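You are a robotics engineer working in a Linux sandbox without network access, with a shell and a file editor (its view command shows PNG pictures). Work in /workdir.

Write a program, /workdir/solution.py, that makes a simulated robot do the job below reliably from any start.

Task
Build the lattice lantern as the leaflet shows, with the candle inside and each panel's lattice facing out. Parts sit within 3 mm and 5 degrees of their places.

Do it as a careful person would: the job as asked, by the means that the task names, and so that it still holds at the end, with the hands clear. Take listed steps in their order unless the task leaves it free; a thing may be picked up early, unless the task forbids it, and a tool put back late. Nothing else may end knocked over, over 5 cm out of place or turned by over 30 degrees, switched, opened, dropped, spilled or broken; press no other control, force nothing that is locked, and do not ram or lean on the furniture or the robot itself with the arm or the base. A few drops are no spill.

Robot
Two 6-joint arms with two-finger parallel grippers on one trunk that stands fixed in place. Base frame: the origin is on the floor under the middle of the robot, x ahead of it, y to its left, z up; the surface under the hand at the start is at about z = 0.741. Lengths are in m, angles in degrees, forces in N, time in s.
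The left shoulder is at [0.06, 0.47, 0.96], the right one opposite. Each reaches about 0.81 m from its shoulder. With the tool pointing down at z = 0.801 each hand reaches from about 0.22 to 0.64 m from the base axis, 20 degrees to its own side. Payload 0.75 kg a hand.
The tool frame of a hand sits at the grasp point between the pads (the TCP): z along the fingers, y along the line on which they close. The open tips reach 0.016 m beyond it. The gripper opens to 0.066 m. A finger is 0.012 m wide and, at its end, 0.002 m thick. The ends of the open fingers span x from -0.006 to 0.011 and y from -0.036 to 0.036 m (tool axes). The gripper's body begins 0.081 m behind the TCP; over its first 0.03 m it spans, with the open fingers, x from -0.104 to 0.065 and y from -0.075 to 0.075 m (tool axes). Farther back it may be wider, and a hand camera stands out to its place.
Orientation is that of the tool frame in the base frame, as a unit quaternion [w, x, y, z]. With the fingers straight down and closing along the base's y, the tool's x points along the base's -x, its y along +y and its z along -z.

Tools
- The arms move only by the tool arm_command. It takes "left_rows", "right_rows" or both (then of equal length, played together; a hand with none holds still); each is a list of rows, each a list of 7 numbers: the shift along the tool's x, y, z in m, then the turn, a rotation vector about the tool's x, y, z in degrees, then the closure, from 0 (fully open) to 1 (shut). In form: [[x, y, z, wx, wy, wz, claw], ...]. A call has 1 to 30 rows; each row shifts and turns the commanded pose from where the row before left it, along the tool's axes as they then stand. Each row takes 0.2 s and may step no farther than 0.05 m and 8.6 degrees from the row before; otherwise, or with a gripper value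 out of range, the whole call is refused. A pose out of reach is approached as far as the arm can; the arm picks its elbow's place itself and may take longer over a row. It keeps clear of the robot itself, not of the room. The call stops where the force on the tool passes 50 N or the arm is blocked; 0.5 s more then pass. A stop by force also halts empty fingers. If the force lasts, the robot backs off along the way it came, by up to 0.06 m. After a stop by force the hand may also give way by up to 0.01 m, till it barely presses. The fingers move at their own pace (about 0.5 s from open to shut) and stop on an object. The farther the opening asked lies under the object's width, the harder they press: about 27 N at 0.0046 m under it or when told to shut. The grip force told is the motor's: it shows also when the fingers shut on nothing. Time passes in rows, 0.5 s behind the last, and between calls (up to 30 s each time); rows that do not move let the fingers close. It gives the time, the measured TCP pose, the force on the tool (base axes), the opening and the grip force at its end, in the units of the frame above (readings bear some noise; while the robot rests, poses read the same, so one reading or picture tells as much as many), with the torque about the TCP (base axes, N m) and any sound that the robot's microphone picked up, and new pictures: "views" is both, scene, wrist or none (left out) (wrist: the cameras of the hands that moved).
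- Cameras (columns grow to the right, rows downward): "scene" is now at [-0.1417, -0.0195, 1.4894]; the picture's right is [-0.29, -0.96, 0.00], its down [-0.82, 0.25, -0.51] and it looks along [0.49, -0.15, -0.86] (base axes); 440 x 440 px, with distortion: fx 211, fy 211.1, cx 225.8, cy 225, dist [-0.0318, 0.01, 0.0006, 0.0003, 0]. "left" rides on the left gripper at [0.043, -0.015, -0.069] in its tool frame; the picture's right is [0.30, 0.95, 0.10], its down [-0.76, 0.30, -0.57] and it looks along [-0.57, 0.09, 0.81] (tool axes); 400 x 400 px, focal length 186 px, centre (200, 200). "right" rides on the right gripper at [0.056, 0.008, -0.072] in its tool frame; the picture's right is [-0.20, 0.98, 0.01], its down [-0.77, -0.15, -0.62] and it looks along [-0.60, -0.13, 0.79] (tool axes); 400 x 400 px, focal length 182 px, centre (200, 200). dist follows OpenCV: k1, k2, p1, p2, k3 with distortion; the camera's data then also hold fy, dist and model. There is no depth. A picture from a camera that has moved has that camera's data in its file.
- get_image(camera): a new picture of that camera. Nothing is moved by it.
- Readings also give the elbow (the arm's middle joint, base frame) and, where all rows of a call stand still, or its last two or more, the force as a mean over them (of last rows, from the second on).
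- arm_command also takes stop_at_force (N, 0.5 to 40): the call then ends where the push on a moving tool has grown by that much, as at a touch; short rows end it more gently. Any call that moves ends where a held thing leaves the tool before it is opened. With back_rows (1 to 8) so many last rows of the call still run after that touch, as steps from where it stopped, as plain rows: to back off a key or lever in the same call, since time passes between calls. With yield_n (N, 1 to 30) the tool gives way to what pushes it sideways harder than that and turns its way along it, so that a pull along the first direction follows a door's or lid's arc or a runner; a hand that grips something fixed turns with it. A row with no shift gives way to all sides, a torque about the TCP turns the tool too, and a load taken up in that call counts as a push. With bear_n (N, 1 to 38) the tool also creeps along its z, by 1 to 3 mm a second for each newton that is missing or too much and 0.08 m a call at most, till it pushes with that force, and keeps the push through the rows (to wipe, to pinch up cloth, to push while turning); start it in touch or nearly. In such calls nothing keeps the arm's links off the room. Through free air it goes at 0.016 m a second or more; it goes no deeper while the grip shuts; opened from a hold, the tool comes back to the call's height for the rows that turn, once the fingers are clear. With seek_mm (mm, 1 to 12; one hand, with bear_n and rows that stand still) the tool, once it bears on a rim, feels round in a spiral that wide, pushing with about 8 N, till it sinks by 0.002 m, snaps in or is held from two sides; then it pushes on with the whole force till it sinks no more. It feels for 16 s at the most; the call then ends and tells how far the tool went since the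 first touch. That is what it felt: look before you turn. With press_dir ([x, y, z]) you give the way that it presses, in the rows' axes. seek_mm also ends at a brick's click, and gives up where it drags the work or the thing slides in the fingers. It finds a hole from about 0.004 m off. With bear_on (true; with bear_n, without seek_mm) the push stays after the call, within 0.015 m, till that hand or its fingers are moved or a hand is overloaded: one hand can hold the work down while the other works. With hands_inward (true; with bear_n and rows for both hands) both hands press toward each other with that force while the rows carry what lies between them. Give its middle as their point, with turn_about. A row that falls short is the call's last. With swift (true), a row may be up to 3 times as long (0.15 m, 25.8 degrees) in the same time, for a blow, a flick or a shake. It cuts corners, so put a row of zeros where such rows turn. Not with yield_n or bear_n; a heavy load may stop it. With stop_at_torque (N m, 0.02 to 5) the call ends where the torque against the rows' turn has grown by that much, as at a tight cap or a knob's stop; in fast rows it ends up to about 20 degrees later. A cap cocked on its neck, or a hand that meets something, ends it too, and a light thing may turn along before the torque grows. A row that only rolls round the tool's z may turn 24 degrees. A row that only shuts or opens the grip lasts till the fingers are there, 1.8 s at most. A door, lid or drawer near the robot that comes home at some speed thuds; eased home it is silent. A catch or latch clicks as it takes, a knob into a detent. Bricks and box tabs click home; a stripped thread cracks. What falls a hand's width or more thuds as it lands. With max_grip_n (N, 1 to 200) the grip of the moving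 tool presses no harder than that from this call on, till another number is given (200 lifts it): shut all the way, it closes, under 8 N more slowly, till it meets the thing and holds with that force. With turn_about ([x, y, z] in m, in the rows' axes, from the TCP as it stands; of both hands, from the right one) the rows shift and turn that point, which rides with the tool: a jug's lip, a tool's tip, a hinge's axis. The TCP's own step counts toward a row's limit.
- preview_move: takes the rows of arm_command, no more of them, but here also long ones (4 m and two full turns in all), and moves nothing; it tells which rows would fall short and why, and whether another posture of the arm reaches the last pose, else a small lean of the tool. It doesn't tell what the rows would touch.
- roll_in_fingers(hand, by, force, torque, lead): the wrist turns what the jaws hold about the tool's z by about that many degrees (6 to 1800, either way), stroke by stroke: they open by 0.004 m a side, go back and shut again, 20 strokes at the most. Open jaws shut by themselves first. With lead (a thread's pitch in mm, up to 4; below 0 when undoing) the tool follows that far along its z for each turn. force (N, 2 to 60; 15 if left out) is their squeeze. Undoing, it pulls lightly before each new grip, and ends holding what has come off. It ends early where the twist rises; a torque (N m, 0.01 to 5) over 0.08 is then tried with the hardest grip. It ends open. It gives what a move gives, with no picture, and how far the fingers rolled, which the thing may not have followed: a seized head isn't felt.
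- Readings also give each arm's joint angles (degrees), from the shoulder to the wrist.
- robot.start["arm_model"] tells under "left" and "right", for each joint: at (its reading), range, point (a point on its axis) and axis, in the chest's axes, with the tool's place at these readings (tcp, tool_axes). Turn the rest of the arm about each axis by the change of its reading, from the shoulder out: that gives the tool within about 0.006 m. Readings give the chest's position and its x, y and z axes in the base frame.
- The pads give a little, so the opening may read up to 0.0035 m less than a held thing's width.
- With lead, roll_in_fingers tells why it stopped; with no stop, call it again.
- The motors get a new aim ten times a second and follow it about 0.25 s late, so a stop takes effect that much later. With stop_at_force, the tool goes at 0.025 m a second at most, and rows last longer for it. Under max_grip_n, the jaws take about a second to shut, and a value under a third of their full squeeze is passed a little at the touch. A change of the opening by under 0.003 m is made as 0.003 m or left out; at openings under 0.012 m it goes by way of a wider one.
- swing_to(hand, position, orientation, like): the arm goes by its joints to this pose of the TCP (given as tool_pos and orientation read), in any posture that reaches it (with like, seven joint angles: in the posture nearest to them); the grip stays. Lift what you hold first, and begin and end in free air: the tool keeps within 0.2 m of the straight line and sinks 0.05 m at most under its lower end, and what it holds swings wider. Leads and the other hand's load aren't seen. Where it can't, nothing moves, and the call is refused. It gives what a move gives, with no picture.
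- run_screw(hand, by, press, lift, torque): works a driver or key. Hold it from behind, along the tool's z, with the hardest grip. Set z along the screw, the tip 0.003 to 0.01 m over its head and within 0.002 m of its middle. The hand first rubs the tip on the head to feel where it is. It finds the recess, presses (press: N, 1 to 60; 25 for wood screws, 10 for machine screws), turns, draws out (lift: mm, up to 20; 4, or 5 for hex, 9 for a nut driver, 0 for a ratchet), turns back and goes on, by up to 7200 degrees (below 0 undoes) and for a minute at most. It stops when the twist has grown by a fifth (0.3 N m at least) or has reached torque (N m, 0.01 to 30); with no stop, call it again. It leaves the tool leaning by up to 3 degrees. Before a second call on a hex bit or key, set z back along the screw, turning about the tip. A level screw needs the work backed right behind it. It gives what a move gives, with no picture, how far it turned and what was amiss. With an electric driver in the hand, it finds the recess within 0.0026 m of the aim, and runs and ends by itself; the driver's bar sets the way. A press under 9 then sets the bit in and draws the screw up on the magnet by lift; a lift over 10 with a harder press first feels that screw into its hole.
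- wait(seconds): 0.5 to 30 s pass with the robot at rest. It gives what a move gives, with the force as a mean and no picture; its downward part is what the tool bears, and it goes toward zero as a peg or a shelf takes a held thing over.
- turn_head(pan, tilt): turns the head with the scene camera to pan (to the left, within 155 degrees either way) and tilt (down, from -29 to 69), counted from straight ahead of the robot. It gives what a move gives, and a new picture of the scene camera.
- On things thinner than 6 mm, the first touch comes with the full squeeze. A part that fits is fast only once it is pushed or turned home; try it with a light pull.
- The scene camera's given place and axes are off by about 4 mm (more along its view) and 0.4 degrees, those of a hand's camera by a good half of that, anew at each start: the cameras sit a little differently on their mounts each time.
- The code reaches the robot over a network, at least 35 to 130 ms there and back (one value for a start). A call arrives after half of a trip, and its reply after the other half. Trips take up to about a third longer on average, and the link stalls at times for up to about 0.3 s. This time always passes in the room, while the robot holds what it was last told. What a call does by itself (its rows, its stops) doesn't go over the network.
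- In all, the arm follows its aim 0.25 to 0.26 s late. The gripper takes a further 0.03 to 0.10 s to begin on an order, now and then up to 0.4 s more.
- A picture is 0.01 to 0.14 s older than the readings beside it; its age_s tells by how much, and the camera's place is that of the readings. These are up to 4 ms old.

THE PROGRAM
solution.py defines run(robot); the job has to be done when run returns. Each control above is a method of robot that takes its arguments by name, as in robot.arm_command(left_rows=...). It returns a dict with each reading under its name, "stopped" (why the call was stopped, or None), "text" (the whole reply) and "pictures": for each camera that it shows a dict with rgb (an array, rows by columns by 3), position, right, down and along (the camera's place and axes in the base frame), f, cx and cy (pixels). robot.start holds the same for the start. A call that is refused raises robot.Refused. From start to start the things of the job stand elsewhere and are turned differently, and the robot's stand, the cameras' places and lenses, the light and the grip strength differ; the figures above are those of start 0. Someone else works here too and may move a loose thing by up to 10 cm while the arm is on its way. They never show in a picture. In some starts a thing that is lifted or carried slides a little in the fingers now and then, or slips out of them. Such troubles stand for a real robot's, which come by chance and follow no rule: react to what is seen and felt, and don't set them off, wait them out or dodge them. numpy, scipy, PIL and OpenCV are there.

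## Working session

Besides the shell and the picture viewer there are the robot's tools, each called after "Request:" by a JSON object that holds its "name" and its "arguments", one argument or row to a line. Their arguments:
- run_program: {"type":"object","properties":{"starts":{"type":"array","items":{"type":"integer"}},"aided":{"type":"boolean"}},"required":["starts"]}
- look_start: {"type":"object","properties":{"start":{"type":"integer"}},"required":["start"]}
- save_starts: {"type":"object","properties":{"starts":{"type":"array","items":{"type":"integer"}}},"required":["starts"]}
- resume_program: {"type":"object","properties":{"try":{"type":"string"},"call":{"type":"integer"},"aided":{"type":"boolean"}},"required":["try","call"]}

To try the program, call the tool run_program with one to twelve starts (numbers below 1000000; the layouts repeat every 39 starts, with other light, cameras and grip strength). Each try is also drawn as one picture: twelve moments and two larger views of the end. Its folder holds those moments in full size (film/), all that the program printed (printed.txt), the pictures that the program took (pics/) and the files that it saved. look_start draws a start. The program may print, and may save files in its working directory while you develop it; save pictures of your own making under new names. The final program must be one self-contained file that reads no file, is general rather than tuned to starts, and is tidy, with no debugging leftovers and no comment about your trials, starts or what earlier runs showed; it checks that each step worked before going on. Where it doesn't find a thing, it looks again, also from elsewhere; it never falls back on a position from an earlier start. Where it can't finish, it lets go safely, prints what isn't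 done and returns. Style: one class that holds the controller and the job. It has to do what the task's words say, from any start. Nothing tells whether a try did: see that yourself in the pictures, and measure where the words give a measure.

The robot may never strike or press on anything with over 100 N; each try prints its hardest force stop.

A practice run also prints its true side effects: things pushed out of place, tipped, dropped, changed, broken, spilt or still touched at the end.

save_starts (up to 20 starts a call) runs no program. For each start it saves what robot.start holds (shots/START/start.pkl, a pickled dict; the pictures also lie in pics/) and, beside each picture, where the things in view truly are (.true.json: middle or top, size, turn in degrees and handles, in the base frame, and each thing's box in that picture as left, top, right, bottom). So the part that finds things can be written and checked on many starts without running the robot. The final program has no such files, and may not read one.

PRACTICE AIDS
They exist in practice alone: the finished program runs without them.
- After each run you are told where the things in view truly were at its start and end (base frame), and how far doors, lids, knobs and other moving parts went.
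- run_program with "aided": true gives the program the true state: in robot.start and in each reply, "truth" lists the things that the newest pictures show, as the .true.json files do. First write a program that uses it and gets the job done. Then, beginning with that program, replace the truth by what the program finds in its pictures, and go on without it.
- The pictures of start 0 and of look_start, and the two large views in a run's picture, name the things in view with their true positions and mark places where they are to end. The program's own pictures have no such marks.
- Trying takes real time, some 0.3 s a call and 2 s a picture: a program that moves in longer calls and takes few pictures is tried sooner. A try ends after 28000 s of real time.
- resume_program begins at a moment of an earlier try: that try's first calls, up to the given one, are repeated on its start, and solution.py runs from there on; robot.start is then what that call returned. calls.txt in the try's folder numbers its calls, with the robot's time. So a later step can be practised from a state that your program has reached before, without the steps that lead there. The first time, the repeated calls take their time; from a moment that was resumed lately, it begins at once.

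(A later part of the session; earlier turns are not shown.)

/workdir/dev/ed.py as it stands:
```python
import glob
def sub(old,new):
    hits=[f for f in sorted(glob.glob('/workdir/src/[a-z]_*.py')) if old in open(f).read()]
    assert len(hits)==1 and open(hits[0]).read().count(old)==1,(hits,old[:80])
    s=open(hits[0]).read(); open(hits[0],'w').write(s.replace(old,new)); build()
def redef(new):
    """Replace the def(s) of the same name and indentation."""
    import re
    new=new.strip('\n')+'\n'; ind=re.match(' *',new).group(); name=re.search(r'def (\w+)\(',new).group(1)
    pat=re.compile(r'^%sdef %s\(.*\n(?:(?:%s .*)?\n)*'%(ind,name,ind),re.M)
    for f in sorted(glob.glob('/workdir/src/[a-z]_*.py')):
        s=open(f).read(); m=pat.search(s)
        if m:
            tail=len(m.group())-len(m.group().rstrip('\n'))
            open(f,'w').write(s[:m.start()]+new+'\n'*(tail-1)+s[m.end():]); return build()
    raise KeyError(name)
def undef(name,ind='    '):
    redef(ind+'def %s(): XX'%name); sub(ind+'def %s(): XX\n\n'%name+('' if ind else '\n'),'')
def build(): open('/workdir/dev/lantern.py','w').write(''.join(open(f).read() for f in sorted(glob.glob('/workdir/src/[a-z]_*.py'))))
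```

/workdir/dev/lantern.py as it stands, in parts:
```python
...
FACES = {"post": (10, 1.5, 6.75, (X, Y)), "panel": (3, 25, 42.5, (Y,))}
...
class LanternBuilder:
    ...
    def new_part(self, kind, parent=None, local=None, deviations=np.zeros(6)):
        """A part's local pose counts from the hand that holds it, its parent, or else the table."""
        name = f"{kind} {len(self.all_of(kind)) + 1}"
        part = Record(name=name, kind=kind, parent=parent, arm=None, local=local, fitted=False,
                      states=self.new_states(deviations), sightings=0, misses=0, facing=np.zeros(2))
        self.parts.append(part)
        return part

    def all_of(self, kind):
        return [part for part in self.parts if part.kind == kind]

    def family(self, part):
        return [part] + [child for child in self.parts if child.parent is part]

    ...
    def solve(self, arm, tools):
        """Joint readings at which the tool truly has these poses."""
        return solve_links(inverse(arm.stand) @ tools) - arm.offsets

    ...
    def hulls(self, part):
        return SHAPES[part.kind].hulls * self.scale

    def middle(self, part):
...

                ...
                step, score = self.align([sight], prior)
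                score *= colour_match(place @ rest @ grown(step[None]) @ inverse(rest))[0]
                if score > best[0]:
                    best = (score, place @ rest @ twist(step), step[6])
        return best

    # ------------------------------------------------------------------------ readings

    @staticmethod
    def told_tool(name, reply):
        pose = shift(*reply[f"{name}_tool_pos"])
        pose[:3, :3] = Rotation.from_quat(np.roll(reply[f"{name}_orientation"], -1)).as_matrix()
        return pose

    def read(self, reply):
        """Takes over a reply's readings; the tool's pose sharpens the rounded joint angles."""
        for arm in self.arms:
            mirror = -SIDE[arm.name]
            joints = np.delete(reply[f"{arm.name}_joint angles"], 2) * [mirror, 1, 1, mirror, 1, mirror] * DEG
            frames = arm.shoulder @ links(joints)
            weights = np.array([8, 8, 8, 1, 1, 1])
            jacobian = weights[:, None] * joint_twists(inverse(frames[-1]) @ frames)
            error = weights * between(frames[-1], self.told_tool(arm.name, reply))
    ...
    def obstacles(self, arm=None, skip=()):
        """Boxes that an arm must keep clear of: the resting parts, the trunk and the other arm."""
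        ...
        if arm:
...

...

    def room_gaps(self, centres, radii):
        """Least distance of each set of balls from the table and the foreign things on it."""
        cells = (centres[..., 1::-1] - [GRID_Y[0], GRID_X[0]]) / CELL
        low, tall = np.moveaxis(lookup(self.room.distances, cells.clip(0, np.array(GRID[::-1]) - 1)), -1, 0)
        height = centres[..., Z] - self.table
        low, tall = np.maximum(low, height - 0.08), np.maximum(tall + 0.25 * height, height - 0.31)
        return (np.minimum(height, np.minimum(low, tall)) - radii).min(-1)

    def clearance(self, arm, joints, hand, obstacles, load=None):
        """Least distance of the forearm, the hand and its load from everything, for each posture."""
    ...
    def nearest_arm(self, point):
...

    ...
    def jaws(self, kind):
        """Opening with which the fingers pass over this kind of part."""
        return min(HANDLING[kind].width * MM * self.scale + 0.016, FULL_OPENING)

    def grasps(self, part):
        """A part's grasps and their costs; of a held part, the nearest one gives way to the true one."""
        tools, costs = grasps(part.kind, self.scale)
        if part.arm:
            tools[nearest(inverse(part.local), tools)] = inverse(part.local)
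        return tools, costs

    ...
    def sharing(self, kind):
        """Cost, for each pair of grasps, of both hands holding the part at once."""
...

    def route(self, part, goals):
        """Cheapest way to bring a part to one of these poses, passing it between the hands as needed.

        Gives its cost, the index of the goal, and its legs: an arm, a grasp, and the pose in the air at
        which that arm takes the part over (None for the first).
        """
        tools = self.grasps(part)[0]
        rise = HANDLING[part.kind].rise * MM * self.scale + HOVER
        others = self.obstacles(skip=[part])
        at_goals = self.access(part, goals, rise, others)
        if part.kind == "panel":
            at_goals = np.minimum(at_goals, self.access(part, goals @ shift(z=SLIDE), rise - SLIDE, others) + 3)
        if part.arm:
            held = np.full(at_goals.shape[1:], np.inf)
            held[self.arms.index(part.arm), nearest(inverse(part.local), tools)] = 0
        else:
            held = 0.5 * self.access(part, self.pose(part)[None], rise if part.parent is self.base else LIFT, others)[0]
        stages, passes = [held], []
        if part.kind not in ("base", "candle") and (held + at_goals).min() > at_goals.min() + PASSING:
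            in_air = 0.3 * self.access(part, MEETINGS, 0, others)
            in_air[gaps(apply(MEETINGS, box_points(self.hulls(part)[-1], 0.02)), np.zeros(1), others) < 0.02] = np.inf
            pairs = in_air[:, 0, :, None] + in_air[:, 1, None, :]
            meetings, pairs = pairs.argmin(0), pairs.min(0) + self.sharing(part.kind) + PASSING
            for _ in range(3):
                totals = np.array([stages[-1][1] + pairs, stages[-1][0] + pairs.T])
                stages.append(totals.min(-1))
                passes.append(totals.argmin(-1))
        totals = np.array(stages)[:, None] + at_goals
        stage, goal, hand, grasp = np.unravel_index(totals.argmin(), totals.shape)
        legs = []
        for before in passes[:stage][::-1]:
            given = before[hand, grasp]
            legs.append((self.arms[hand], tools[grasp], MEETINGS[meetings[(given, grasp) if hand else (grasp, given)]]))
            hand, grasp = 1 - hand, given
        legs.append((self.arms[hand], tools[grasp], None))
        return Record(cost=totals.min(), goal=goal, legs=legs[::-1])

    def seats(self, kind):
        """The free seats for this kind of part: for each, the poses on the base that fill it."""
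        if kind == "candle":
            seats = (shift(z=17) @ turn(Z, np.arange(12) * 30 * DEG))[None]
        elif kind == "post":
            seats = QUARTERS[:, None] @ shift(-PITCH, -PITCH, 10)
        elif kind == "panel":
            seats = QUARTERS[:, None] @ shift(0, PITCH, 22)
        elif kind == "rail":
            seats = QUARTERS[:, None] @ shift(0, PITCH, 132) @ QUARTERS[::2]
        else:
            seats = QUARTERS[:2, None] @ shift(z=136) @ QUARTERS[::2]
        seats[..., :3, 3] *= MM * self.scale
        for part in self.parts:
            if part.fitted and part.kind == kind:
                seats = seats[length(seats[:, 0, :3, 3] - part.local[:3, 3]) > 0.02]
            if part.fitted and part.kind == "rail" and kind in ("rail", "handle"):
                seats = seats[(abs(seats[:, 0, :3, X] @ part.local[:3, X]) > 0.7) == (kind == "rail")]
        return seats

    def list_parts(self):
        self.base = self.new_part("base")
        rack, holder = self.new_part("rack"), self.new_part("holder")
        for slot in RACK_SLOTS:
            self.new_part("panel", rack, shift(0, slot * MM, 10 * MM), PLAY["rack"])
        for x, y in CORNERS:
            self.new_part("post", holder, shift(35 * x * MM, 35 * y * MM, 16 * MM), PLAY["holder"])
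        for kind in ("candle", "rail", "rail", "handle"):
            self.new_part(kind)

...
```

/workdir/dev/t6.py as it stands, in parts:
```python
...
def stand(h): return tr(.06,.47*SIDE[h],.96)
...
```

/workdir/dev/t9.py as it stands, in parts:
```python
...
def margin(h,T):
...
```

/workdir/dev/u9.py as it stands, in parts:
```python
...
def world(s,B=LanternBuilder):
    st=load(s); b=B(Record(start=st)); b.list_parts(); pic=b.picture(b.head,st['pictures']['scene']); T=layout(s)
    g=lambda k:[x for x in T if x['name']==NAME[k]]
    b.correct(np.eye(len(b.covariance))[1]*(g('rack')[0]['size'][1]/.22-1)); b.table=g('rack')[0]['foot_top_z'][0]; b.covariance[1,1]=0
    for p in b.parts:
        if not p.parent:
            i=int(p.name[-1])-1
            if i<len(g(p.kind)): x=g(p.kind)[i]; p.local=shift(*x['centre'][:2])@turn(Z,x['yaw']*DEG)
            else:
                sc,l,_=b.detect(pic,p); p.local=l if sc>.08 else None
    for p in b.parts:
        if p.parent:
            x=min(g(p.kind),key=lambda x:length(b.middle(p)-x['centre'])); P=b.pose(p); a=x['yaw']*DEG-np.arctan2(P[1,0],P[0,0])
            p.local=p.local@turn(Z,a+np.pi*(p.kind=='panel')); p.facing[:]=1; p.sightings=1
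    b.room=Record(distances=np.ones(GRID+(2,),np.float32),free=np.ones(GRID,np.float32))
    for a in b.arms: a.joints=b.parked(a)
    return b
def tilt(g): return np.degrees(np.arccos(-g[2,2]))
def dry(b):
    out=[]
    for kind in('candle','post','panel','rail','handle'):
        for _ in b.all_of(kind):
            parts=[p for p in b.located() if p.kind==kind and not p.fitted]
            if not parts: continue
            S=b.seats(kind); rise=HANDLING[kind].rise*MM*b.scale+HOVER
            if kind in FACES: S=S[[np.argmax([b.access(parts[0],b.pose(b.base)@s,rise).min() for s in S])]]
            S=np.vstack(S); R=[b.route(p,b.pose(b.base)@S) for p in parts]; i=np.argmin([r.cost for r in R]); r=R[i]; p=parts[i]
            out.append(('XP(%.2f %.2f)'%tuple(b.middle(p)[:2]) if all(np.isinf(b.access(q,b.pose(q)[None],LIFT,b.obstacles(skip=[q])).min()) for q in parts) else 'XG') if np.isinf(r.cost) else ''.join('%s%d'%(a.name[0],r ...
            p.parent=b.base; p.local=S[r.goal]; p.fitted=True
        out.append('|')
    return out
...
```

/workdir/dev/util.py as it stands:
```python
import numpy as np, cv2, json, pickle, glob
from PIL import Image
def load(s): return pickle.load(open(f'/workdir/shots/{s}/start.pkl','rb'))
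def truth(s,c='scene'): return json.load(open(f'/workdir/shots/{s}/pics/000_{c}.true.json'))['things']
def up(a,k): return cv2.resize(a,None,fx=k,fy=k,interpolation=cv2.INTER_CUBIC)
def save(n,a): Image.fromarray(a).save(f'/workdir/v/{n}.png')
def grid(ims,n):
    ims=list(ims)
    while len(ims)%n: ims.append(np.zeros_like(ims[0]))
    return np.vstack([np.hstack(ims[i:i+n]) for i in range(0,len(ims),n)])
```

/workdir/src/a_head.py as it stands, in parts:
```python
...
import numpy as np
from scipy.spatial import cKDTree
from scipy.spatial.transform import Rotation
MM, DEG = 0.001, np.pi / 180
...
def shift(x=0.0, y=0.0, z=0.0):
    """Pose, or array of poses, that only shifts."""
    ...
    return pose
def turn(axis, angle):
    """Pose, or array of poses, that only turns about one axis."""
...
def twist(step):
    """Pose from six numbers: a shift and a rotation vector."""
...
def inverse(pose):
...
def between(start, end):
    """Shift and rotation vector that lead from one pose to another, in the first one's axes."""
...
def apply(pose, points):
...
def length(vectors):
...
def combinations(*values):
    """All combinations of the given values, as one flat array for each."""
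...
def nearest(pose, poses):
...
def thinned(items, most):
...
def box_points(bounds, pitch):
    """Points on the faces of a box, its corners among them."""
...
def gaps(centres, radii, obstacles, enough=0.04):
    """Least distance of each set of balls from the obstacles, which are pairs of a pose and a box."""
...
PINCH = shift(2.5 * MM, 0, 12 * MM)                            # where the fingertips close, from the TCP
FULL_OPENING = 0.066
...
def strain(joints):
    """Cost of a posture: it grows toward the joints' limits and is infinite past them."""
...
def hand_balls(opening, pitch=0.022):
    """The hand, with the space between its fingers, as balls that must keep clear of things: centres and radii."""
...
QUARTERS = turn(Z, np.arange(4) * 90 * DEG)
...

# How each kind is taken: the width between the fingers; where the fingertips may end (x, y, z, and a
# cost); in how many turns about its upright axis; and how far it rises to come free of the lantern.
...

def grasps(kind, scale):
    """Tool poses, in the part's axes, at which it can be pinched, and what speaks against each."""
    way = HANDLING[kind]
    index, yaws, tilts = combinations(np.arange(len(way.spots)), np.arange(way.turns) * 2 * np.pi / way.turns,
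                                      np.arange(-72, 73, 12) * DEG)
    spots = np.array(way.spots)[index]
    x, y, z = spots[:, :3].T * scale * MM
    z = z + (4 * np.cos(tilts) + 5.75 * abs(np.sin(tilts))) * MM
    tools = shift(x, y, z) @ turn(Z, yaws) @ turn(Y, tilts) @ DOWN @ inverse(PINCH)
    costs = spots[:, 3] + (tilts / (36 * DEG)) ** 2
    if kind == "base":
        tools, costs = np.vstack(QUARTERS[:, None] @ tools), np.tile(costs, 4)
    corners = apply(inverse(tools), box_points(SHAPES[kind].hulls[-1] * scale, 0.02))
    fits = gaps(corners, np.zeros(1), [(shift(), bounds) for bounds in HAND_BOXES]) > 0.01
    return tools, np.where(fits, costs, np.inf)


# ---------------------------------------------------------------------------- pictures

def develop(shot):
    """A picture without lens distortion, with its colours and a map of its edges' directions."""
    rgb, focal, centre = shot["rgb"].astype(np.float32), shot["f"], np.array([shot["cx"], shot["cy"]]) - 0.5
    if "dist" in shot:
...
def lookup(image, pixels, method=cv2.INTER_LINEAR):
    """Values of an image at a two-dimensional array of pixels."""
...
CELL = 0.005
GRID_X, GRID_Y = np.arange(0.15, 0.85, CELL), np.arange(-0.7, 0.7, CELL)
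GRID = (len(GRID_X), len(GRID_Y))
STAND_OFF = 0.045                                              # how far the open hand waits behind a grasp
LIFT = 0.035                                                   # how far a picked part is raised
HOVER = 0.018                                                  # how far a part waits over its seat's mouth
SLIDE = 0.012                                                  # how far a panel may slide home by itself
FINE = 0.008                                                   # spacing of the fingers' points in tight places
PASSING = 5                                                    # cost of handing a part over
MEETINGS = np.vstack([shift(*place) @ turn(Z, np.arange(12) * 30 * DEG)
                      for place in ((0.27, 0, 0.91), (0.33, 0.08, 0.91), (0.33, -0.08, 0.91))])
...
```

View /workdir/v/a.png

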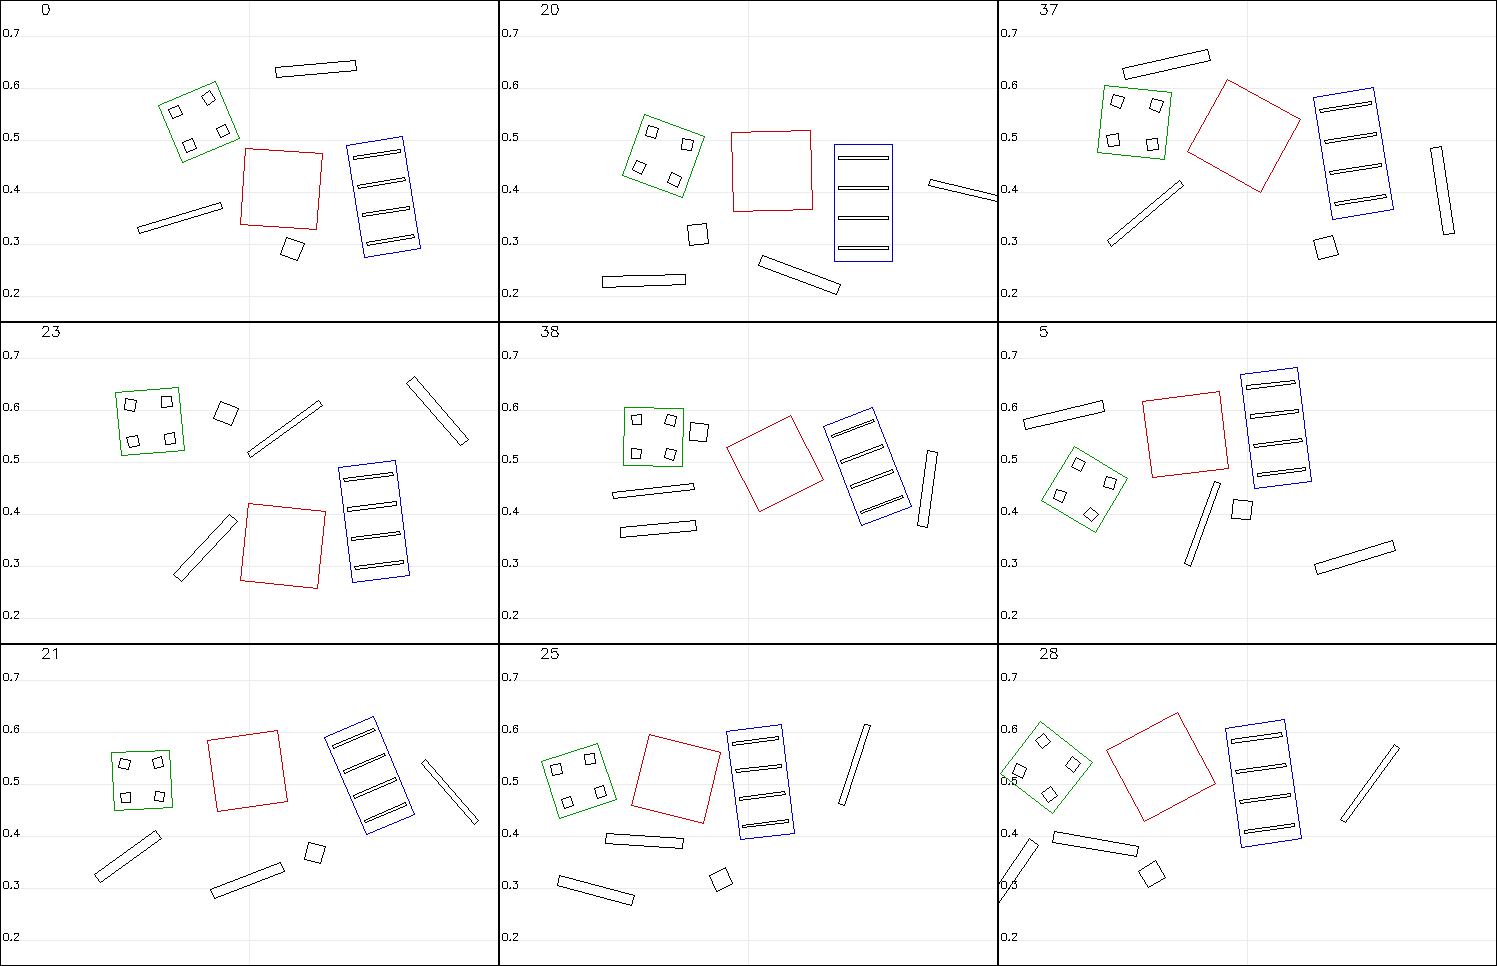

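```bash
cd /workdir/dev; export PYTHONPATH=. OMP_NUM_THREADS=1 OPENBLAS_NUM_THREADS=1; cat > /tmp/e2.py <<'E'
from ed import *
s=open('../src/a_head.py').read(); i=s.index('# How each kind is taken'); j=s.index('def grasps')
s=s[:i]+'''# How each kind is taken: the width between the fingers and how much wider they open; in how many turns
# about its upright axis; the heights over its seat at which it can catch; and where the fingertips may
# end (x, y, z, and a cost). All lengths are in millimetres.
HANDLING = {
    "base": Record(width=53.6, spare=16, turns=2, ledges=[0], spots=[(0, -47.2, 18, 0)]),
    "rack": Record(width=22.6, spare=4, turns=2, ledges=[0], spots=[(x, -98.7, 23.5, 0) for x in (0, -30, 30)]),
    "candle": Record(width=37.5, spare=16, turns=24, ledges=[5], spots=[(0, 0, 6, 0)]),
    "post": Record(width=20, spare=16, turns=4, ledges=[12], spots=[(0, 0, 103, 0), (0, 0, 65, 1), (0, 0, 30, 2)]),
    "panel": Record(width=6, spare=16, turns=2, ledges=[121, 110],
                    spots=[(x, 0, 96, (x / 25) ** 2) for x in (0, -16, 16, -33, 33)]),
    "rail": Record(width=20, spare=16, turns=2, ledges=[12],
                   spots=[(x, 0, 3, (x / 35) ** 2) for x in (-14, 14, -35, 35, -66, 66)]),
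    "handle": Record(width=12, spare=16, turns=2, ledges=[5],
                     spots=[(x, 0, 8, (x / 35) ** 2) for x in (0, -15, 15, -30, 30, -72, 72)]),
}
LIKENESSES = {"base": QUARTERS, "holder": QUARTERS, "rack": QUARTERS[::2]}  # turns that leave a stand alike


'''+s[j:]; open('../src/a_head.py','w').write(s)
sub('''    if kind == "base":
        tools, costs = np.vstack(QUARTERS[:, None] @ tools), np.tile(costs, 4)
''','''    if kind in LIKENESSES:
        tools, costs = np.vstack(LIKENESSES[kind][:, None] @ tools), np.tile(costs, len(LIKENESSES[kind]))
''')
sub('''    return tools, np.where(fits, costs, np.inf)
''','''    return tools, np.where(fits, costs, np.inf)


def skewed(tools, angle, opening):
    """Tool poses that lean out of the plane of their grasps, raised so that no fingertip gets lower."""
    leaning = tools @ PINCH @ turn(X, angle) @ inverse(PINCH)
    return shift(z=abs(leaning[..., Z, Y]) * opening / 2) @ leaning
''')
sub('HANDLING[kind].width * MM * self.scale + 0.016, FULL_OPENING)','''(HANDLING[kind].width * self.scale + HANDLING[kind].spare) * MM, FULL_OPENING)

    def mouth(self, kind):
        """Height over its seat at which this kind of part first meets the lantern."""
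        return HANDLING[kind].ledges[0] * MM * self.scale''')
redef('''
    def access(self, part, poses, rise, obstacles=None, skew=0.0):
        """Cost, by pose, arm and grasp, of holding a part there, of raising it and of drawing the hand back."""
        tools, costs = self.grasps(part)
        hand = hand_balls(self.jaws(part.kind), FINE if rise else 0.03)
        tools, table = poses[:, None] @ tools, []
        if skew:
            tools, costs = skewed(tools, skew, self.jaws(part.kind)), costs + abs(skew) / (3 * DEG)
        for arm in self.arms:
            joints = self.solve(arm, np.array([tools, tools @ shift(z=-STAND_OFF), shift(z=rise) @ tools]))
            cost = costs + strain(joints).max(0)
            cost[np.ptp(joints, axis=0).max(-1) > 90 * DEG] = np.inf
            for index, possible in enumerate(np.isfinite(cost)):
                if obstacles and possible.any():
                    gap = np.minimum(*(self.clearance(arm, stage[index, possible], hand, obstacles) for stage in joints[:2]))
                    cost[index, possible] += np.where(gap > MM, 2 * (1 - gap / (6 * MM)).clip(0), np.inf)
            table.append(cost)
        return np.stack(table, 1)
''')
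redef('''
    def route(self, part, goals):
        """Cheapest way to bring a part to one of these poses, passing it between the hands as needed.

        Gives its cost, the index of the goal, the skew of the first grasp, and its legs: an arm, a grasp,
        and the pose in the air at which that arm takes the part over (None for the first).
        """
        tools, rise, others = self.grasps(part)[0], self.mouth(part.kind) + HOVER, self.obstacles(skip=[part])
        at_goals = self.access(part, goals, rise, others)
        if part.kind == "panel":
            at_goals = np.minimum(at_goals, self.access(part, goals @ shift(z=SLIDE), rise - SLIDE, others) + 3)
        if part.arm:
            held = np.full(at_goals[:1].shape, np.inf)
            held[0, self.arms.index(part.arm), nearest(inverse(part.local), tools)] = 0
        else:
            held = 0.5 * np.vstack([self.access(part, self.pose(part)[None], self.lift(part), others, skew)
                                    for skew in SKEWS[:1 if part.parent else None]])
        stages, passes = [held.min(0)], []
        if part.kind != "candle" and not (stages[0] + at_goals).min() < stages[0].min() + at_goals.min() + PASSING:
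            in_air = 0.3 * self.access(part, MEETINGS, 0, others)
            in_air[gaps(apply(MEETINGS, box_points(self.hulls(part)[-1], 0.02)), np.zeros(1), others) < 0.02] = np.inf
            pairs = in_air[:, 0, :, None] + in_air[:, 1, None, :]
            meetings, pairs = pairs.argmin(0), pairs.min(0) + self.sharing(part.kind) + PASSING
            for _ in range(3):
                totals = np.array([stages[-1][1] + pairs, stages[-1][0] + pairs.T])
                stages.append(totals.min(-1))
                passes.append(totals.argmin(-1))
        totals = np.array(stages)[:, None] + at_goals
        stage, goal, hand, grasp = np.unravel_index(totals.argmin(), totals.shape)
        legs = []
        for before in passes[:stage][::-1]:
            given = before[hand, grasp]
            legs.append((self.arms[hand], tools[grasp], MEETINGS[meetings[(given, grasp) if hand else (grasp, given)]]))
            hand, grasp = 1 - hand, given
        legs.append((self.arms[hand], tools[grasp], None))
        return Record(part=part, cost=totals.min(), goal=goal, skew=SKEWS[held[:, hand, grasp].argmin()], legs=legs[::-1])
''')
sub('''    def grasps(self, part):''','''    def lift(self, part):
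        """How far a part is raised when it is picked."""
        return self.mouth(part.kind) + HOVER if part.parent is self.base else LIFT

    def grasps(self, part):''')
sub('PASSING = 5 ','''SKEWS = np.array([0, -10, 10, -20, 20]) * DEG                  # a loose part turns into fingers that are this far off
PASSING = 5 ''')
sub('''    def list_parts(self):''','''    def margin(self, part, poses):
        """Distance of a part, at poses on the table, from other things and from the table's edge."""
        points = apply(poses, box_points(self.hulls(part)[0], 0.03))
        return np.minimum(gaps(points, np.zeros(1), self.obstacles(skip=self.family(part))),
                          self.on_map(self.room.free, points).min(-1) + 0.01)

    def effort(self, stand, poses):
        """How hard the hands would find the base's seats, or the rack's panels, with it at each pose."""
        if stand is self.base:
            work = [(self.all_of(kind)[-1], seat[0], self.mouth(kind) + HOVER)
                    for kind in ("candle", "post", "panel") for seat in self.seats(kind)]
        else:
            work = [(part, part.local, LIFT) for part in self.family(stand)[1:]]
        total = 0
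        for part, local, rise in work:
            far = [arm is not self.nearest_arm(self.middle(part)) for arm in self.arms]
            passing = np.multiply(far, 30 if part.kind == "candle" else PASSING)
            costs = self.access(part, poses @ local, rise).min(-1)
            total += (costs + 0.2 * costs ** 2 + passing).min(-1).clip(0, 40)
        return total

    def better_place(self, stand):
        """A free place to which the base or the rack can slide, and where work is much easier: arm, grasp, pose."""
        reach, swing = (0.2, 45 * DEG) if stand is self.base else (0.036, 23 * DEG)
        steps, pose = np.linspace(-reach, reach, 21 if stand is self.base else 7), self.pose(stand)
        x, y, yaws = combinations(steps, steps, np.linspace(-swing, swing, 7))
        places = (shift(x, y, self.table) @ stand.home @ turn(Z, yaws))[np.hypot(x, y) < 1.06 * reach]
        least = min(self.margin(stand, pose[None])[0] - MM, 0.012)
        for share in np.linspace(1, 0.1, 10):
            places = places[self.margin(stand, pose @ twist(share * between(pose, places))) > least]
            if not len(places):
                return None
        places = thinned(places[np.argsort(length(places[:, :2, 3] - HANDY_PLACE))[:350]], 120)
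        moves = between(pose, places)
        gains = (self.effort(stand, pose[None]) - self.effort(stand, places) - 20 * length(moves[:, :3])
                 - length(moves[:, 3:]) - 100 * (0.04 - self.margin(stand, places)))
        others = self.obstacles(skip=[stand])
        for index in np.argsort(-gains)[:min(20, (gains > WORTH_SLIDING).sum())]:
            costs = self.access(stand, pose @ twist(np.linspace(0, moves[index], 4)), FINE, others).sum(0)
            if costs.min() < 30:
                hand, grasp = np.unravel_index(costs.argmin(), costs.shape)
                return self.arms[hand], self.grasps(stand)[0][grasp], places[index]
        return None

    def list_parts(self):''')
sub('PASSING = 5 ','''HANDY_PLACE = np.array([0.34, -0.04])                          # where both arms work at ease
WORTH_SLIDING = 14                                             # least saving for which a stand is moved
PASSING = 5 ''')
sub('''        cells = (centres[..., 1::-1] - [GRID_Y[0], GRID_X[0]]) / CELL
        low, tall = np.moveaxis(lookup(self.room.distances, cells.clip(0, np.array(GRID[::-1]) - 1)), -1, 0)
''','''        low, tall = np.moveaxis(self.on_map(self.room.distances, centres), -1, 0)
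''')
sub('''    def room_gaps(self''','''    @staticmethod
    def on_map(values, points):
        """Values of a map of the table top under these points."""
        cells = (points[..., 1::-1] - [GRID_Y[0], GRID_X[0]]) / CELL
        return lookup(values, cells.clip(0, np.array(GRID[::-1]) - 1))

    def room_gaps(self''')
sub('parent=parent, arm=None, local=local, fitted=False,','parent=parent, arm=None, local=local, home=local, fitted=False,')
s=open('u9.py').read()
s=s.replace("    b.room=Record","    for p in b.parts: p.home=p.local\n    b.room=Record").replace("free=np.ones(GRID,np.float32))","free=np.float32(np.minimum(GRID_X-.2,.68-GRID_X)[:,None]*np.ones(GRID)))")
s=s.replace("rise=HANDLING[kind].rise*MM*b.scale+HOVER","rise=b.mouth(kind)+HOVER").replace("all(np.isinf(b.access(q,b.pose(q)[None],LIFT,b.obstacles(skip=[q])).min()) for q in parts)","all(np.isinf(b.access(q,b.pose(q)[None],LIFT,b.obstacles(skip=[q]),k).min()) for q in parts for k in SKEWS[:1 if q.parent else None])").replace("for a,g,_ in r.legs))","for a,g,_ in r.legs)+('s%d'%round(r.skew/DEG) if r.skew else ''))")
s=s.replace("    out=[]\n","""    out=[]
    def slide(p):
        m=b.better_place(p)
        if m: out.append('[%s%s%d %.0f %.0f %.0f]'%(p.kind[0].upper(),m[0].name[0],round(tilt(m[1])/12),*(m[2]-b.pose(p))[:2,3]*100,between(b.pose(p),m[2])[5]/DEG)); p.local=shift(z=-b.table)@m[2]
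    slide(b.base)
""").replace("            if not parts: continue\n","            if not parts: continue\n            if kind=='panel': slide(b.parts[1])\n")
open('u9.py','w').write(s)
E
python /tmp/e2.py; (python u9.py 0 > /tmp/a0 & python u9.py 1 > /tmp/a1; wait); cat /tmp/a0 /tmp/a1 | sort -n
```

```text
Traceback (most recent call last):
  File "/workdir/dev/u9.py", line 1, in <module>
    from u4 import *
  File "/workdir/dev/u4.py", line 3, in <module>
    from util import load,save,grid
  File "/workdir/dev/util.py", line 1, in <module>
    import numpy as np, cv2, json, pickle, glob
ModuleNotFoundError: No module named 'cv2'
Traceback (most recent call last):
  File "/workdir/dev/u9.py", line 1, in <module>
    from u4 import *
  File "/workdir/dev/u4.py", line 3, in <module>
    from util import load,save,grid
  File "/workdir/dev/util.py", line 1, in <module>
    import numpy as np, cv2, json, pickle, glob
ModuleNotFoundError: No module named 'cv2'
```

```bash
cd /workdir/dev; echo $PYTHONPATH; export OMP_NUM_THREADS=1 OPENBLAS_NUM_THREADS=1; cat > dry.sh <<'E'
export OMP_NUM_THREADS=1 OPENBLAS_NUM_THREADS=1
(python u9.py 0 > /tmp/a0 & python u9.py 1 > /tmp/a1; wait); cat /tmp/a0 /tmp/a1 | sort -n
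E
sh dry.sh
```

```text
 0 0.41 -0.06 86 r1 | l2 l1 r3 l5r4 | r2 r2 r0 r0 | r0 r1s-20 | l3 | 16s
 1 0.49  0.02 81 l1 | l4 l2 l2 l0 | r4 r3 r3 r4l1 | l1 r2 | l2 | 16s
 2 0.44  0.04 21 r2 | l2 l2 l0 l2 | r2 r5l2 r0l5r2 r5l1 | l0 r1 | l1 | 14s
 3 0.44 -0.02 26 l1 | l3 l1 l1 l2 | r5l2 r2 r1 r1 | l1 l2 | r1 | 9s
 4 0.45  0.10 79 XG | l1 l0 l0 l0 | l3 r3l3 r5l1 r5l0 | l0 r3 | l0 | 13s
 5 0.55  0.12  7 l1 | l4 l2 l2 l0 | l4 [Rr3 -4 -1 -23] XG XG r4l1 | l1 l3s10 | l2 | 15s
 6 0.46  0.05 17 l1 | l2 l1 l1 l0 | r3 r5l2 r0l6r3 r5l1 | l0 r2 | l1 | 10s
 7 0.40  0.09 20 l2 | l1 l0 l0 l0 | r3 l3 l4 r5l0 | l0 r2 | l0 | 10s
 8 0.45  0.05 53 l2 | l1 l2 l0 l1 | r3 r2l4r4l1 l3 r5l1 | l0 r2 | l1 | 10s
 9 0.51  0.14  5 l1 | l2 l1 l1 l0 | l3 l4 r4l1 r5l0 | l0 l1 | l4 | 12s
10 0.47 -0.06 36 r2 | l4 l2 l2 l5r3 | r5l3 r2 r1 r0 | r0 l3 | r2 | 11s
11 0.43 -0.12 87 r2 | r5 l6r2 l2 l4 | r1 r1 r0 r0 | r0 r2 | l2r4 | 17s
12 0.48  0.05  5 l1 | l3 l1 l2 l0 | l3 r3 l3 r1l6r3 | l1 l3 | r3 | 10s
13 0.51  0.07 55 l2 | l2 l2 l1 l1 | r4 l2 r0l5r5l2 r5l2 | l0 l3r3 | r3l3 | 16s
14 0.53  0.02 72 l3 | l3 l4 l2 l1 | r4 r5 XG r5l2 | l2 l3 | r3 | 13s
15 0.52  0.11 81 l2 | l2 l1 l1 l0 | l4 r0l5r5l2 r4l1 r5l0 | l0 r2l4 | l1 | 10s
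16 0.49 -0.00 88 r2 | l3 l5r3 l1 l2 | r4 r4l2 r2 r2 | r1 l4 | l3 | 10s
17 0.46  0.12 75 l2 | l1 l1 l0 l0 | l2 r6l1 l2 r4l1 | l0 r3l3 | l0 | 11s
18 0.54 -0.04  0 [Br2 -6 6 15] l1 | l3 l1 l2 l0 | r5l3 r2 r5l1 r0l6r3 | l1 r4l2 | r2 | 17s
19 0.46  0.14 30 l1 | l1 l0 l0 l0 | r4 l2 r5l0 l3 | l1 r3 | l0 | 11s
20 0.44 -0.04  2 r1 | l2 l5r3 l1 l3 | r3 r3 r1 r1 | r1 l3s10 | r1 | 12s
21 0.53  0.00  8 [Bl2 -10 -2 0] r2 | l1 l3 l0 l2 | r3 [Rr3 -2 -1 -15] r3 r1 r1 | l1 l2 | r1 | 16s
22 0.56  0.17 70 [Bl0 -4 2 30] l1 | l2 l0 l0 l0 | l3 r0l5r4l1 r5l1 r5l0 | l0 l2 | r3l3 | 17s
23 0.34 -0.06 84 l3 | l1 l3 l1 l2 | r1 r1 r0 r0 | r0 l1 | r0s-20 | 11s
24 0.44 -0.01 26 r2 | l3 l0 l1 l2 | r3 r5l2 r2 r2 | r0 l1 | r3s10 | 12s
25 0.51  0.14 76 l1 | l2 l1 l0 l0 | l4 XG l3 XP(0.58 -0.01) | l0 l2 | r4l2 | 12s
26 0.55 -0.02 55 [Br2 -10 0 -45] r1 | l4 l2 l1 l2 | r4 r3 r1 r1 | r1 l2 | l2 | 11s
27 0.48 -0.07 35 r1 | l2 XG l2 l5r3 | r3l3 r1 r2 r2 | r0 l3 | r3s10 | 11s
28 0.53  0.17 28 l0 | l2 l1 l0 l0 | r0l5r5l4 l2 r6l1 XP(0.59 -0.02) | l0 l2 | r4l2 | 11s
29 0.48 -0.01 82 r2 | l2 l5 l1 l3 | r3 r5l2 r2 r2 | r1 l4 | l2 | 11s
30 0.58 -0.04  6 [Br2 -4 -4 -30] r1 | l5 l3 l5r3 l4 | r5l4 r3 r2 r0l5r2 | r2 r3s-10 | r3s-10 | 11s
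31 0.41 -0.07 81 r2s-20 | l3 l1 r4 l3 | r2 r1 r0 r0 | r1 l2 | r1 | 10s
32 0.48 -0.10 84 r0 | r4 l2 l5r3 l5r3 | r3 r2 r1 r1 | r1 r2 | l4 | 12s
33 0.37 -0.07 80 r2 | l2 l4 l1 l5r3 | r2 r1 r0 r0 | r0 l1 | l2 | 10s
34 0.52  0.01 80 l2 | l5r3 l3 l3 l1 | r4 r3 r3 r5l3 | l2 r2 | l3 | 12s
35 0.37  0.01  1 l2 | l2 l1 l1 l5r3 | r2 r1 r1 r4l1 | l0 r1 | l1 | 11s
36 0.56 -0.02 35 [Br2 -8 2 0] r2 | l3 l1 l1 l2 | r3 l3 r3 r2 | r1 l1 | l2 | 10s
37 0.51  0.01 61 [Bl1 -20 -2 30] r0 | l0 l0 l1 l3 | r1 r0 r2 r1 | r0 l2s20 | l1 | 12s
38 0.50 -0.05 27 [Br0 -16 0 -0] XG | l0 l0 l2 l2 | r1 r1 r0 r0 | r0 l1 | l4r2 | 11s
```

```bash
cd /workdir/dev; export OMP_NUM_THREADS=1 OPENBLAS_NUM_THREADS=1; python - <<'E'
from ed import *
sub('spots=[(0, 0, 6, 0)]','spots=[(0, 0, 8, 0)]')
E
cat > u11.py <<'E'
from top import *
for s in map(int,sys.argv[1:]):
    b=world(s); P=b.pose(b.base); print(s,'effort',b.effort(b.base,P[None]),'margin',b.margin(b.base,P[None])*1000,'grip',b.access(b.base,P[None],FINE,b.obstacles(skip=[b.base]))[0].min(1),b.access(b.base,P[None],FINE)[0].min(1))
    for kind in('post','panel'):
        S=np.vstack(b.seats(kind)); rise=b.mouth(kind)+HOVER; p=b.all_of(kind)[0]
        print('  ',kind,' ; '.join('%s %s'%(b.access(p,P@x[None],rise)[0].min(1),b.access(p,P@x[None]@shift(z=SLIDE*(kind=='panel')),rise-SLIDE*(kind=='panel'),b.obstacles())[0].min(1)) for x in S))
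        for p,x in zip(b.all_of(kind),S): p.parent,p.local=b.base,x
E
python u11.py 5 14 25 27 28 2; python top.py 14 27 4 2 13 15
```

```text
5 effort [31.2] margin [21.4] grip [0.1 inf] [0.1 inf]
   post [0.4 2.8] [0.4 2.8] ; [ 2. inf] [ 2. inf] ; [0.4 inf] [0.4 inf] ; [ 0. inf] [ 0. inf]
   panel [0.5 inf] [0.5 inf] ; [0.5 8. ] [0.5 inf] ; [2.  6.4] [ 2. inf] ; [2.4 inf] [2.6 inf]
14 effort [25.3] margin [40.] grip [0.4 1. ] [0.4 1. ]
   post [1.1 6.2] [1.1 6.2] ; [0.1 1.8] [0.1 1.8] ; [0.5 0.4] [0.5 0.4] ; [2.6 1. ] [2.6 1. ]
   panel [1.9 3.4] [2. 6.] ; [inf 2.9] [inf inf] ; [ 1. inf] [ 1. inf] ; [1.9 1.4] [1.9 1.4]
25 effort [25.8] margin [16.3] grip [ 0. inf] [ 0. inf]
   post [0.4 3.2] [0.4 inf] ; [0.1 inf] [0.1 inf] ; [ 0. inf] [ 0. inf] ; [0.  1.4] [0.  1.4]
   panel [0.1 3.2] [0.1 inf] ; [0.4 inf] [0.4 inf] ; [2.9 7.1] [ 3. inf] ; [0.1 inf] [0.1 inf]
27 effort [22.3] margin [1.8] grip [1.2 0. ] [1.2 0. ]
   post [2.7 0. ] [2.7 0. ] ; [3.6 0.5] [3.6 0.5] ; [0.5 0.8] [0.5 0.8] ; [0.5 0. ] [0.5 0. ]
   panel [inf 0.6] [inf 0.6] ; [2.3 0.6] [2.3 0.6] ; [inf 0.4] [inf 0.4] ; [2.3 inf] [2.1 inf]
28 effort [25.6] margin [32.3] grip [ 0. inf] [ 0. inf]
   post [ 0. inf] [ 0. inf] ; [0.1 2.1] [0.1 2.3] ; [0.7 inf] [0.7 inf] ; [0.1 inf] [0.1 inf]
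   panel [0.6 inf] [0.6 inf] ; [0.1 inf] [0.1 inf] ; [0.1 inf] [0.1 inf] ; [2.5 5.4] [2.6 inf]
2 effort [13.3] margin [40.] grip [0.  0.2] [0.  0.2]
   post [0.8 1. ] [0.8 1. ] ; [0.1 2.5] [0.1 2.5] ; [0.  0.5] [0.  0.5] ; [0.4 0.1] [0.4 0.1]
   panel [0.4 1.1] [0.4 1.1] ; [inf  1.] [inf  1.] ; [0.7 inf] [0.7 inf] ; [0.3 2.1] [0.3 2.2]
```

View /workdir/v/a.png

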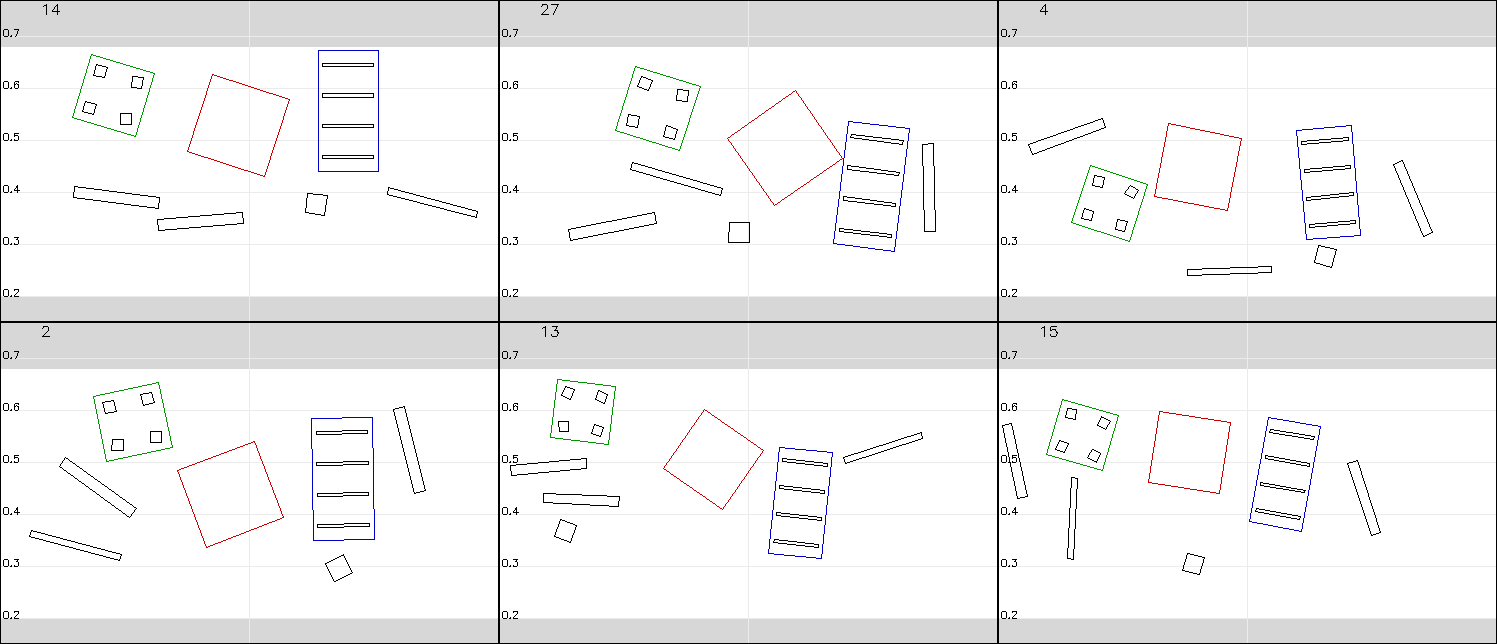

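```bash
cd /workdir/dev; cat > e3.py <<'E'
from ed import *
undef('route')
sub('''    def seats(self, kind):''','''    def passes(self, part):
        """Cost, for each pair of a left and a right grasp, of handing a part over, and the best pose for it."""
        others = self.obstacles(skip=[part])
        in_air = 0.3 * self.access(part, MEETINGS, 0, others)
        in_air[gaps(apply(MEETINGS, box_points(self.hulls(part)[-1], 0.02)), np.zeros(1), others) < 0.02] = np.inf
        pairs = in_air[:, 0, :, None] + in_air[:, 1, None, :]
        return pairs.min(0) + self.sharing(part.kind) + PASSING, pairs.argmin(0)

    def routes(self, part, seats):
        """Cheapest way to bring a part to each seat, passing it between the hands as needed.

        A route has a cost, the pose on the base, the skew of the first grasp, and legs: an arm, a grasp,
        and the pose in the air at which that arm takes the part over (None for the first).
        """
        tools, rise, others = self.grasps(part)[0], self.mouth(part.kind) + HOVER, self.obstacles(skip=[part])
        if part.arm:
            held = np.full((1, 2, len(tools)), np.inf)
            held[0, self.arms.index(part.arm), nearest(inverse(part.local), tools)] = 0
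        else:
            held = 0.5 * np.vstack([self.access(part, self.pose(part)[None], self.lift(part), others, skew)
                                    for skew in SKEWS[:1 if part.parent else None]])
        stages, givers, routes = [held.min(0)], [], []
        for seat in seats:
            goals = self.pose(self.base) @ seat
            at_goals = self.access(part, goals, rise, others)
            if part.kind == "panel":
                at_goals = np.minimum(at_goals, self.access(part, goals @ shift(z=SLIDE), rise - SLIDE, others) + 3)
            if part.kind != "candle" and not givers and (stages[0] + at_goals).min() > held.min() + at_goals.min() + PASSING:
                pairs, meetings = self.passes(part)
                for _ in range(5):
                    totals = np.array([stages[-1][1] + pairs, stages[-1][0] + pairs.T])
                    stages.append(totals.min(-1))
                    givers.append(totals.argmin(-1))
            totals = np.array(stages)[:, None] + at_goals
            stage, goal, hand, grasp = np.unravel_index(totals.argmin(), totals.shape)
            legs = []
            for giver in givers[:stage][::-1]:
                given = giver[hand, grasp]
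                legs.append((self.arms[hand], tools[grasp], MEETINGS[meetings[(given, grasp) if hand else (grasp, given)]]))
                hand, grasp = 1 - hand, given
            legs.append((self.arms[hand], tools[grasp], None))
            routes.append(Record(part=part, cost=totals.min(), seat=seat[goal], legs=legs[::-1],
                                 skew=SKEWS[held[:, hand, grasp].argmin()]))
        return routes

    def next_route(self, parts):
        """Pairs like parts with the free seats at the least cost, and gives the hardest of these routes."""
        seats = self.seats(parts[0].kind)
        routes = [self.routes(part, seats) for part in parts]
        costs = np.array([[route.cost for route in row] for row in routes]).clip(0, 100)
        costs[costs.min(1) == 100] += 3 * costs.min(0)
        chosen = [routes[row][column] for row, column in zip(*linear_sum_assignment(costs))]
        return max((route for route in chosen if route.cost < 100), key=lambda route: route.cost, default=None)

    def seats(self, kind):''')
sub('from scipy.spatial import cKDTree','from scipy.optimize import linear_sum_assignment\nfrom scipy.spatial import cKDTree')
sub('WORTH_SLIDING = 14 ','WORTH_SLIDING = 6  ')
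s=open('u9.py').read(); i=s.index("            S=b.seats(kind)"); j=s.index("        out.append('|')")
s=s[:i]+'''            r=b.next_route(parts if kind in FACES else parts[:1])
            if not r: out.append('XXX'); p=parts[0]; p.local=b.seats(kind)[0,0]
            else: out.append(''.join('%s%d'%(a.name[0],round(tilt(g)/12)) for a,g,_ in r.legs)+('s%d'%round(r.skew/DEG) if r.skew else '')); p=r.part; p.local=r.seat
            p.parent=b.base; p.fitted=True
'''+s[j:]
s=s.replace("    slide(b.base)\n","    slide(b.base); slide(b.base)\n")
open('u9.py','w').write(s)
E
python e3.py; sh dry.sh
```

```text
 0 0.41 -0.06 86 r0 | l4 l2 l2 l1 | r2 r2 r0 r0 | r0 r1s-20 | l3 | 20s
 1 0.49  0.02 81 l1 | l4 l2 l2 l0 | r4l1 r4 r3 r3 | r2 l4s20 | l2 | 27s
 2 0.44  0.04 21 [Bl0 -10 -4 0] r0 | l2 l2 l1 l0 | r3 r2 r1 r0 | r0 l1 | l1 | 19s
 3 0.44 -0.02 26 [Br0 -10 -2 0] l1 | l2 l2 l0 l0 | r2 r1 r0 r0 | l0 l3r3 | r0 | 16s
 4 0.45  0.10 79 [Bl0 -8 -10 15] r1 | l2 l1 l0 l0 | r2 r2 r1 r0 | l0 r0 | l4s10 | 18s
 5 0.55  0.12  7 l1 | l4 l2 l2 l0 | r1l6r3l3 [Rr3 -4 -1 -23] r2l4 r4l1 XXX | l1 l3s10 | l2 | 17s
 6 0.46  0.05 17 l1 | l2 l1 l1 l0 | r1l4 r5l2 r5l1 r3 | r2 l0 | l1 | 20s
 7 0.40  0.09 20 [Bl0 -8 -4 -0] l2 | l1 l0 l0 l0 | r3 l3 r1 r1 | l0 r0 | l0 | 15s
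 8 0.45  0.05 53 l0 | l2 l1 l0 l0 | r1l4r4l1 l3 r3 l2 | r2 l0 | l1 | 13s
 9 0.51  0.14  5 l0 | l2 l1 l1 l0 | r5l0 r4l1 l4 l3 | l0 l1 | l4 | 13s
10 0.47 -0.06 36 r1 | l3r5 l6r2 l4 l2 | r5l3 r2 r1 r0 | r0 l3 | r2 | 15s
11 0.43 -0.12 87 [Br0 -12 8 -0] r2 | l2 l1 l1 l0 | r1 r0 r0 r0 | l0 r0 | l1 | 15s
12 0.48  0.05  5 l1 | l3 l2 l1 l0 | l3 l3 r3 r3 | l1 l3 | r3 | 13s
13 0.51  0.07 55 [Bl0 -20 -2 45] l0 | l1 l1 l0 l0 | r2 l2 r1 r1 | l0 l0 | r1 | 20s
14 0.53  0.02 72 [Bl2 -8 -4 0] r1 | l4 l2 l2 l1 | r5l2 r2 r2 r1 | l1 l3 | r1 | 16s
15 0.52  0.11 81 [Bl0 -10 -2 -0] l0 | l1 l0 l0 l0 | r4 r4 l4 l1 | l0 r3 | l0 | 16s
16 0.49 -0.00 88 [Br1 -4 0 30] r1 | l3 l2 l1 l1 | l4 r3 r2 r2 | r1 l1 | l2 | 14s
17 0.46  0.12 75 l0 | l1 l1 l0 l0 | r6l1 l3 l2 l1 | l0 r3l3 | l0 | 15s
18 0.54 -0.04  0 [Br2 -6 6 15] l1 | l3 l2 l1 l0 | r5l3 r5l1 r3 r2 | l1 r4l2 | r2 | 16s
19 0.46  0.14 30 [Bl0 -16 -10 -15] l0 | l0 l0 l0 l0 | r2 l2 r1 r1 | r0 l1 | l0 | 19s
20 0.44 -0.04  2 r1 | l5 l3 l2 l1 | r3 r3 r1 r1 | r1 l3s10 | r1 | 16s
21 0.53  0.00  8 [Bl2 -10 -2 0] r1 | l3 l2 l1 l0 | r3 [Rr3 -2 -1 -15] r3 r1 r1 | l2 l4s10 | r1 | 20s
22 0.56  0.17 70 [Bl0 -4 2 30] l0 | l2 l0 l0 l0 | r0l5r4l1 r5l0 r5l1 l3 | l0 l2 | r3l3 | 20s
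23 0.34 -0.06 84 l3 | l3 l2 l1 l1 | r1 r1 r0 r0 | l1 r0 | r0s-20 | 17s
24 0.44 -0.01 26 r2 | l3 l2 l0 l1 | r5l2 r3 r2 r2 | r0 l1 | r3s10 | 16s
25 0.51  0.14 76 l0 | l2 l1 l0 l0 | r0l5r5l1 [Rr3 -4 -1 -23] r5l0 r4l1 l4 | l2 l2 | r4l2 | 25s
26 0.55 -0.02 55 [Br2 -10 0 -45] r1 | l4 l2 l2 l0 | r4 r3 r1 r1 | l1 r3 | l2 | 15s
27 0.48 -0.07 35 [Br0 -6 2 0] r0 | l1 l3 l2 l3 | r5l2 r2 r1 r0 | l2 r1l3 | l4r2 | 17s
28 0.53  0.17 28 l0 | l2 l1 l0 l0 | r0l5r5l4 [Rl3 -4 -1 -23] r6l1 r5l1 l2 | l0 l2 | r4l2 | 19s
29 0.48 -0.01 82 r2 | l5 l2 l2 l1 | r5l2 r3 r2 r2 | l1 r1 | l3 | 16s
30 0.58 -0.04  6 [Br2 -4 -4 -30] r1 | l5r3 l6r2 l5 l3 | r5l4 r3 r2 r2 | l4 r2 | r2s-20 | 14s
31 0.41 -0.07 81 r3 | r4 l3 l3 l1 | r2 r1 r0 r0 | l2 r3 | r1 | 15s
32 0.48 -0.10 84 [Br0 -8 2 15] r0 | r4 l3 l2 l1 | r2 r1 r0 r0 | l2 r1 | l4r2 | 17s
33 0.37 -0.07 80 r2 | l4 l2 l2 l1 | r2 r1 r0 r0 | r0 l1 | l2 | 15s
34 0.52  0.01 80 l2 | l5r3 l3 l3 l1 | r4 r3 l3 r3 | l2 r2 | l3 | 15s
35 0.37  0.01  1 l1 | l3 l1 l1 l0 | r3 r2 r1 r1 | l0 r1 | l1 | 16s
36 0.56 -0.02 35 [Br2 -8 2 0] l2 | l3 l3 l1 l1 | r3 l3 r3 r2 | r1 l1 | l2 | 14s
37 0.51  0.01 61 [Bl1 -20 -2 30] r0 | l2 l1 l1 l0 | r2 r1 r0 r0 | l2s20 r0 | l1 | 16s
38 0.50 -0.05 27 [Br0 -16 0 -0] l4 | l2 l2 l0 l0 | r1 r1 r0 r0 | l0 r0 | l1 | 15s
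```

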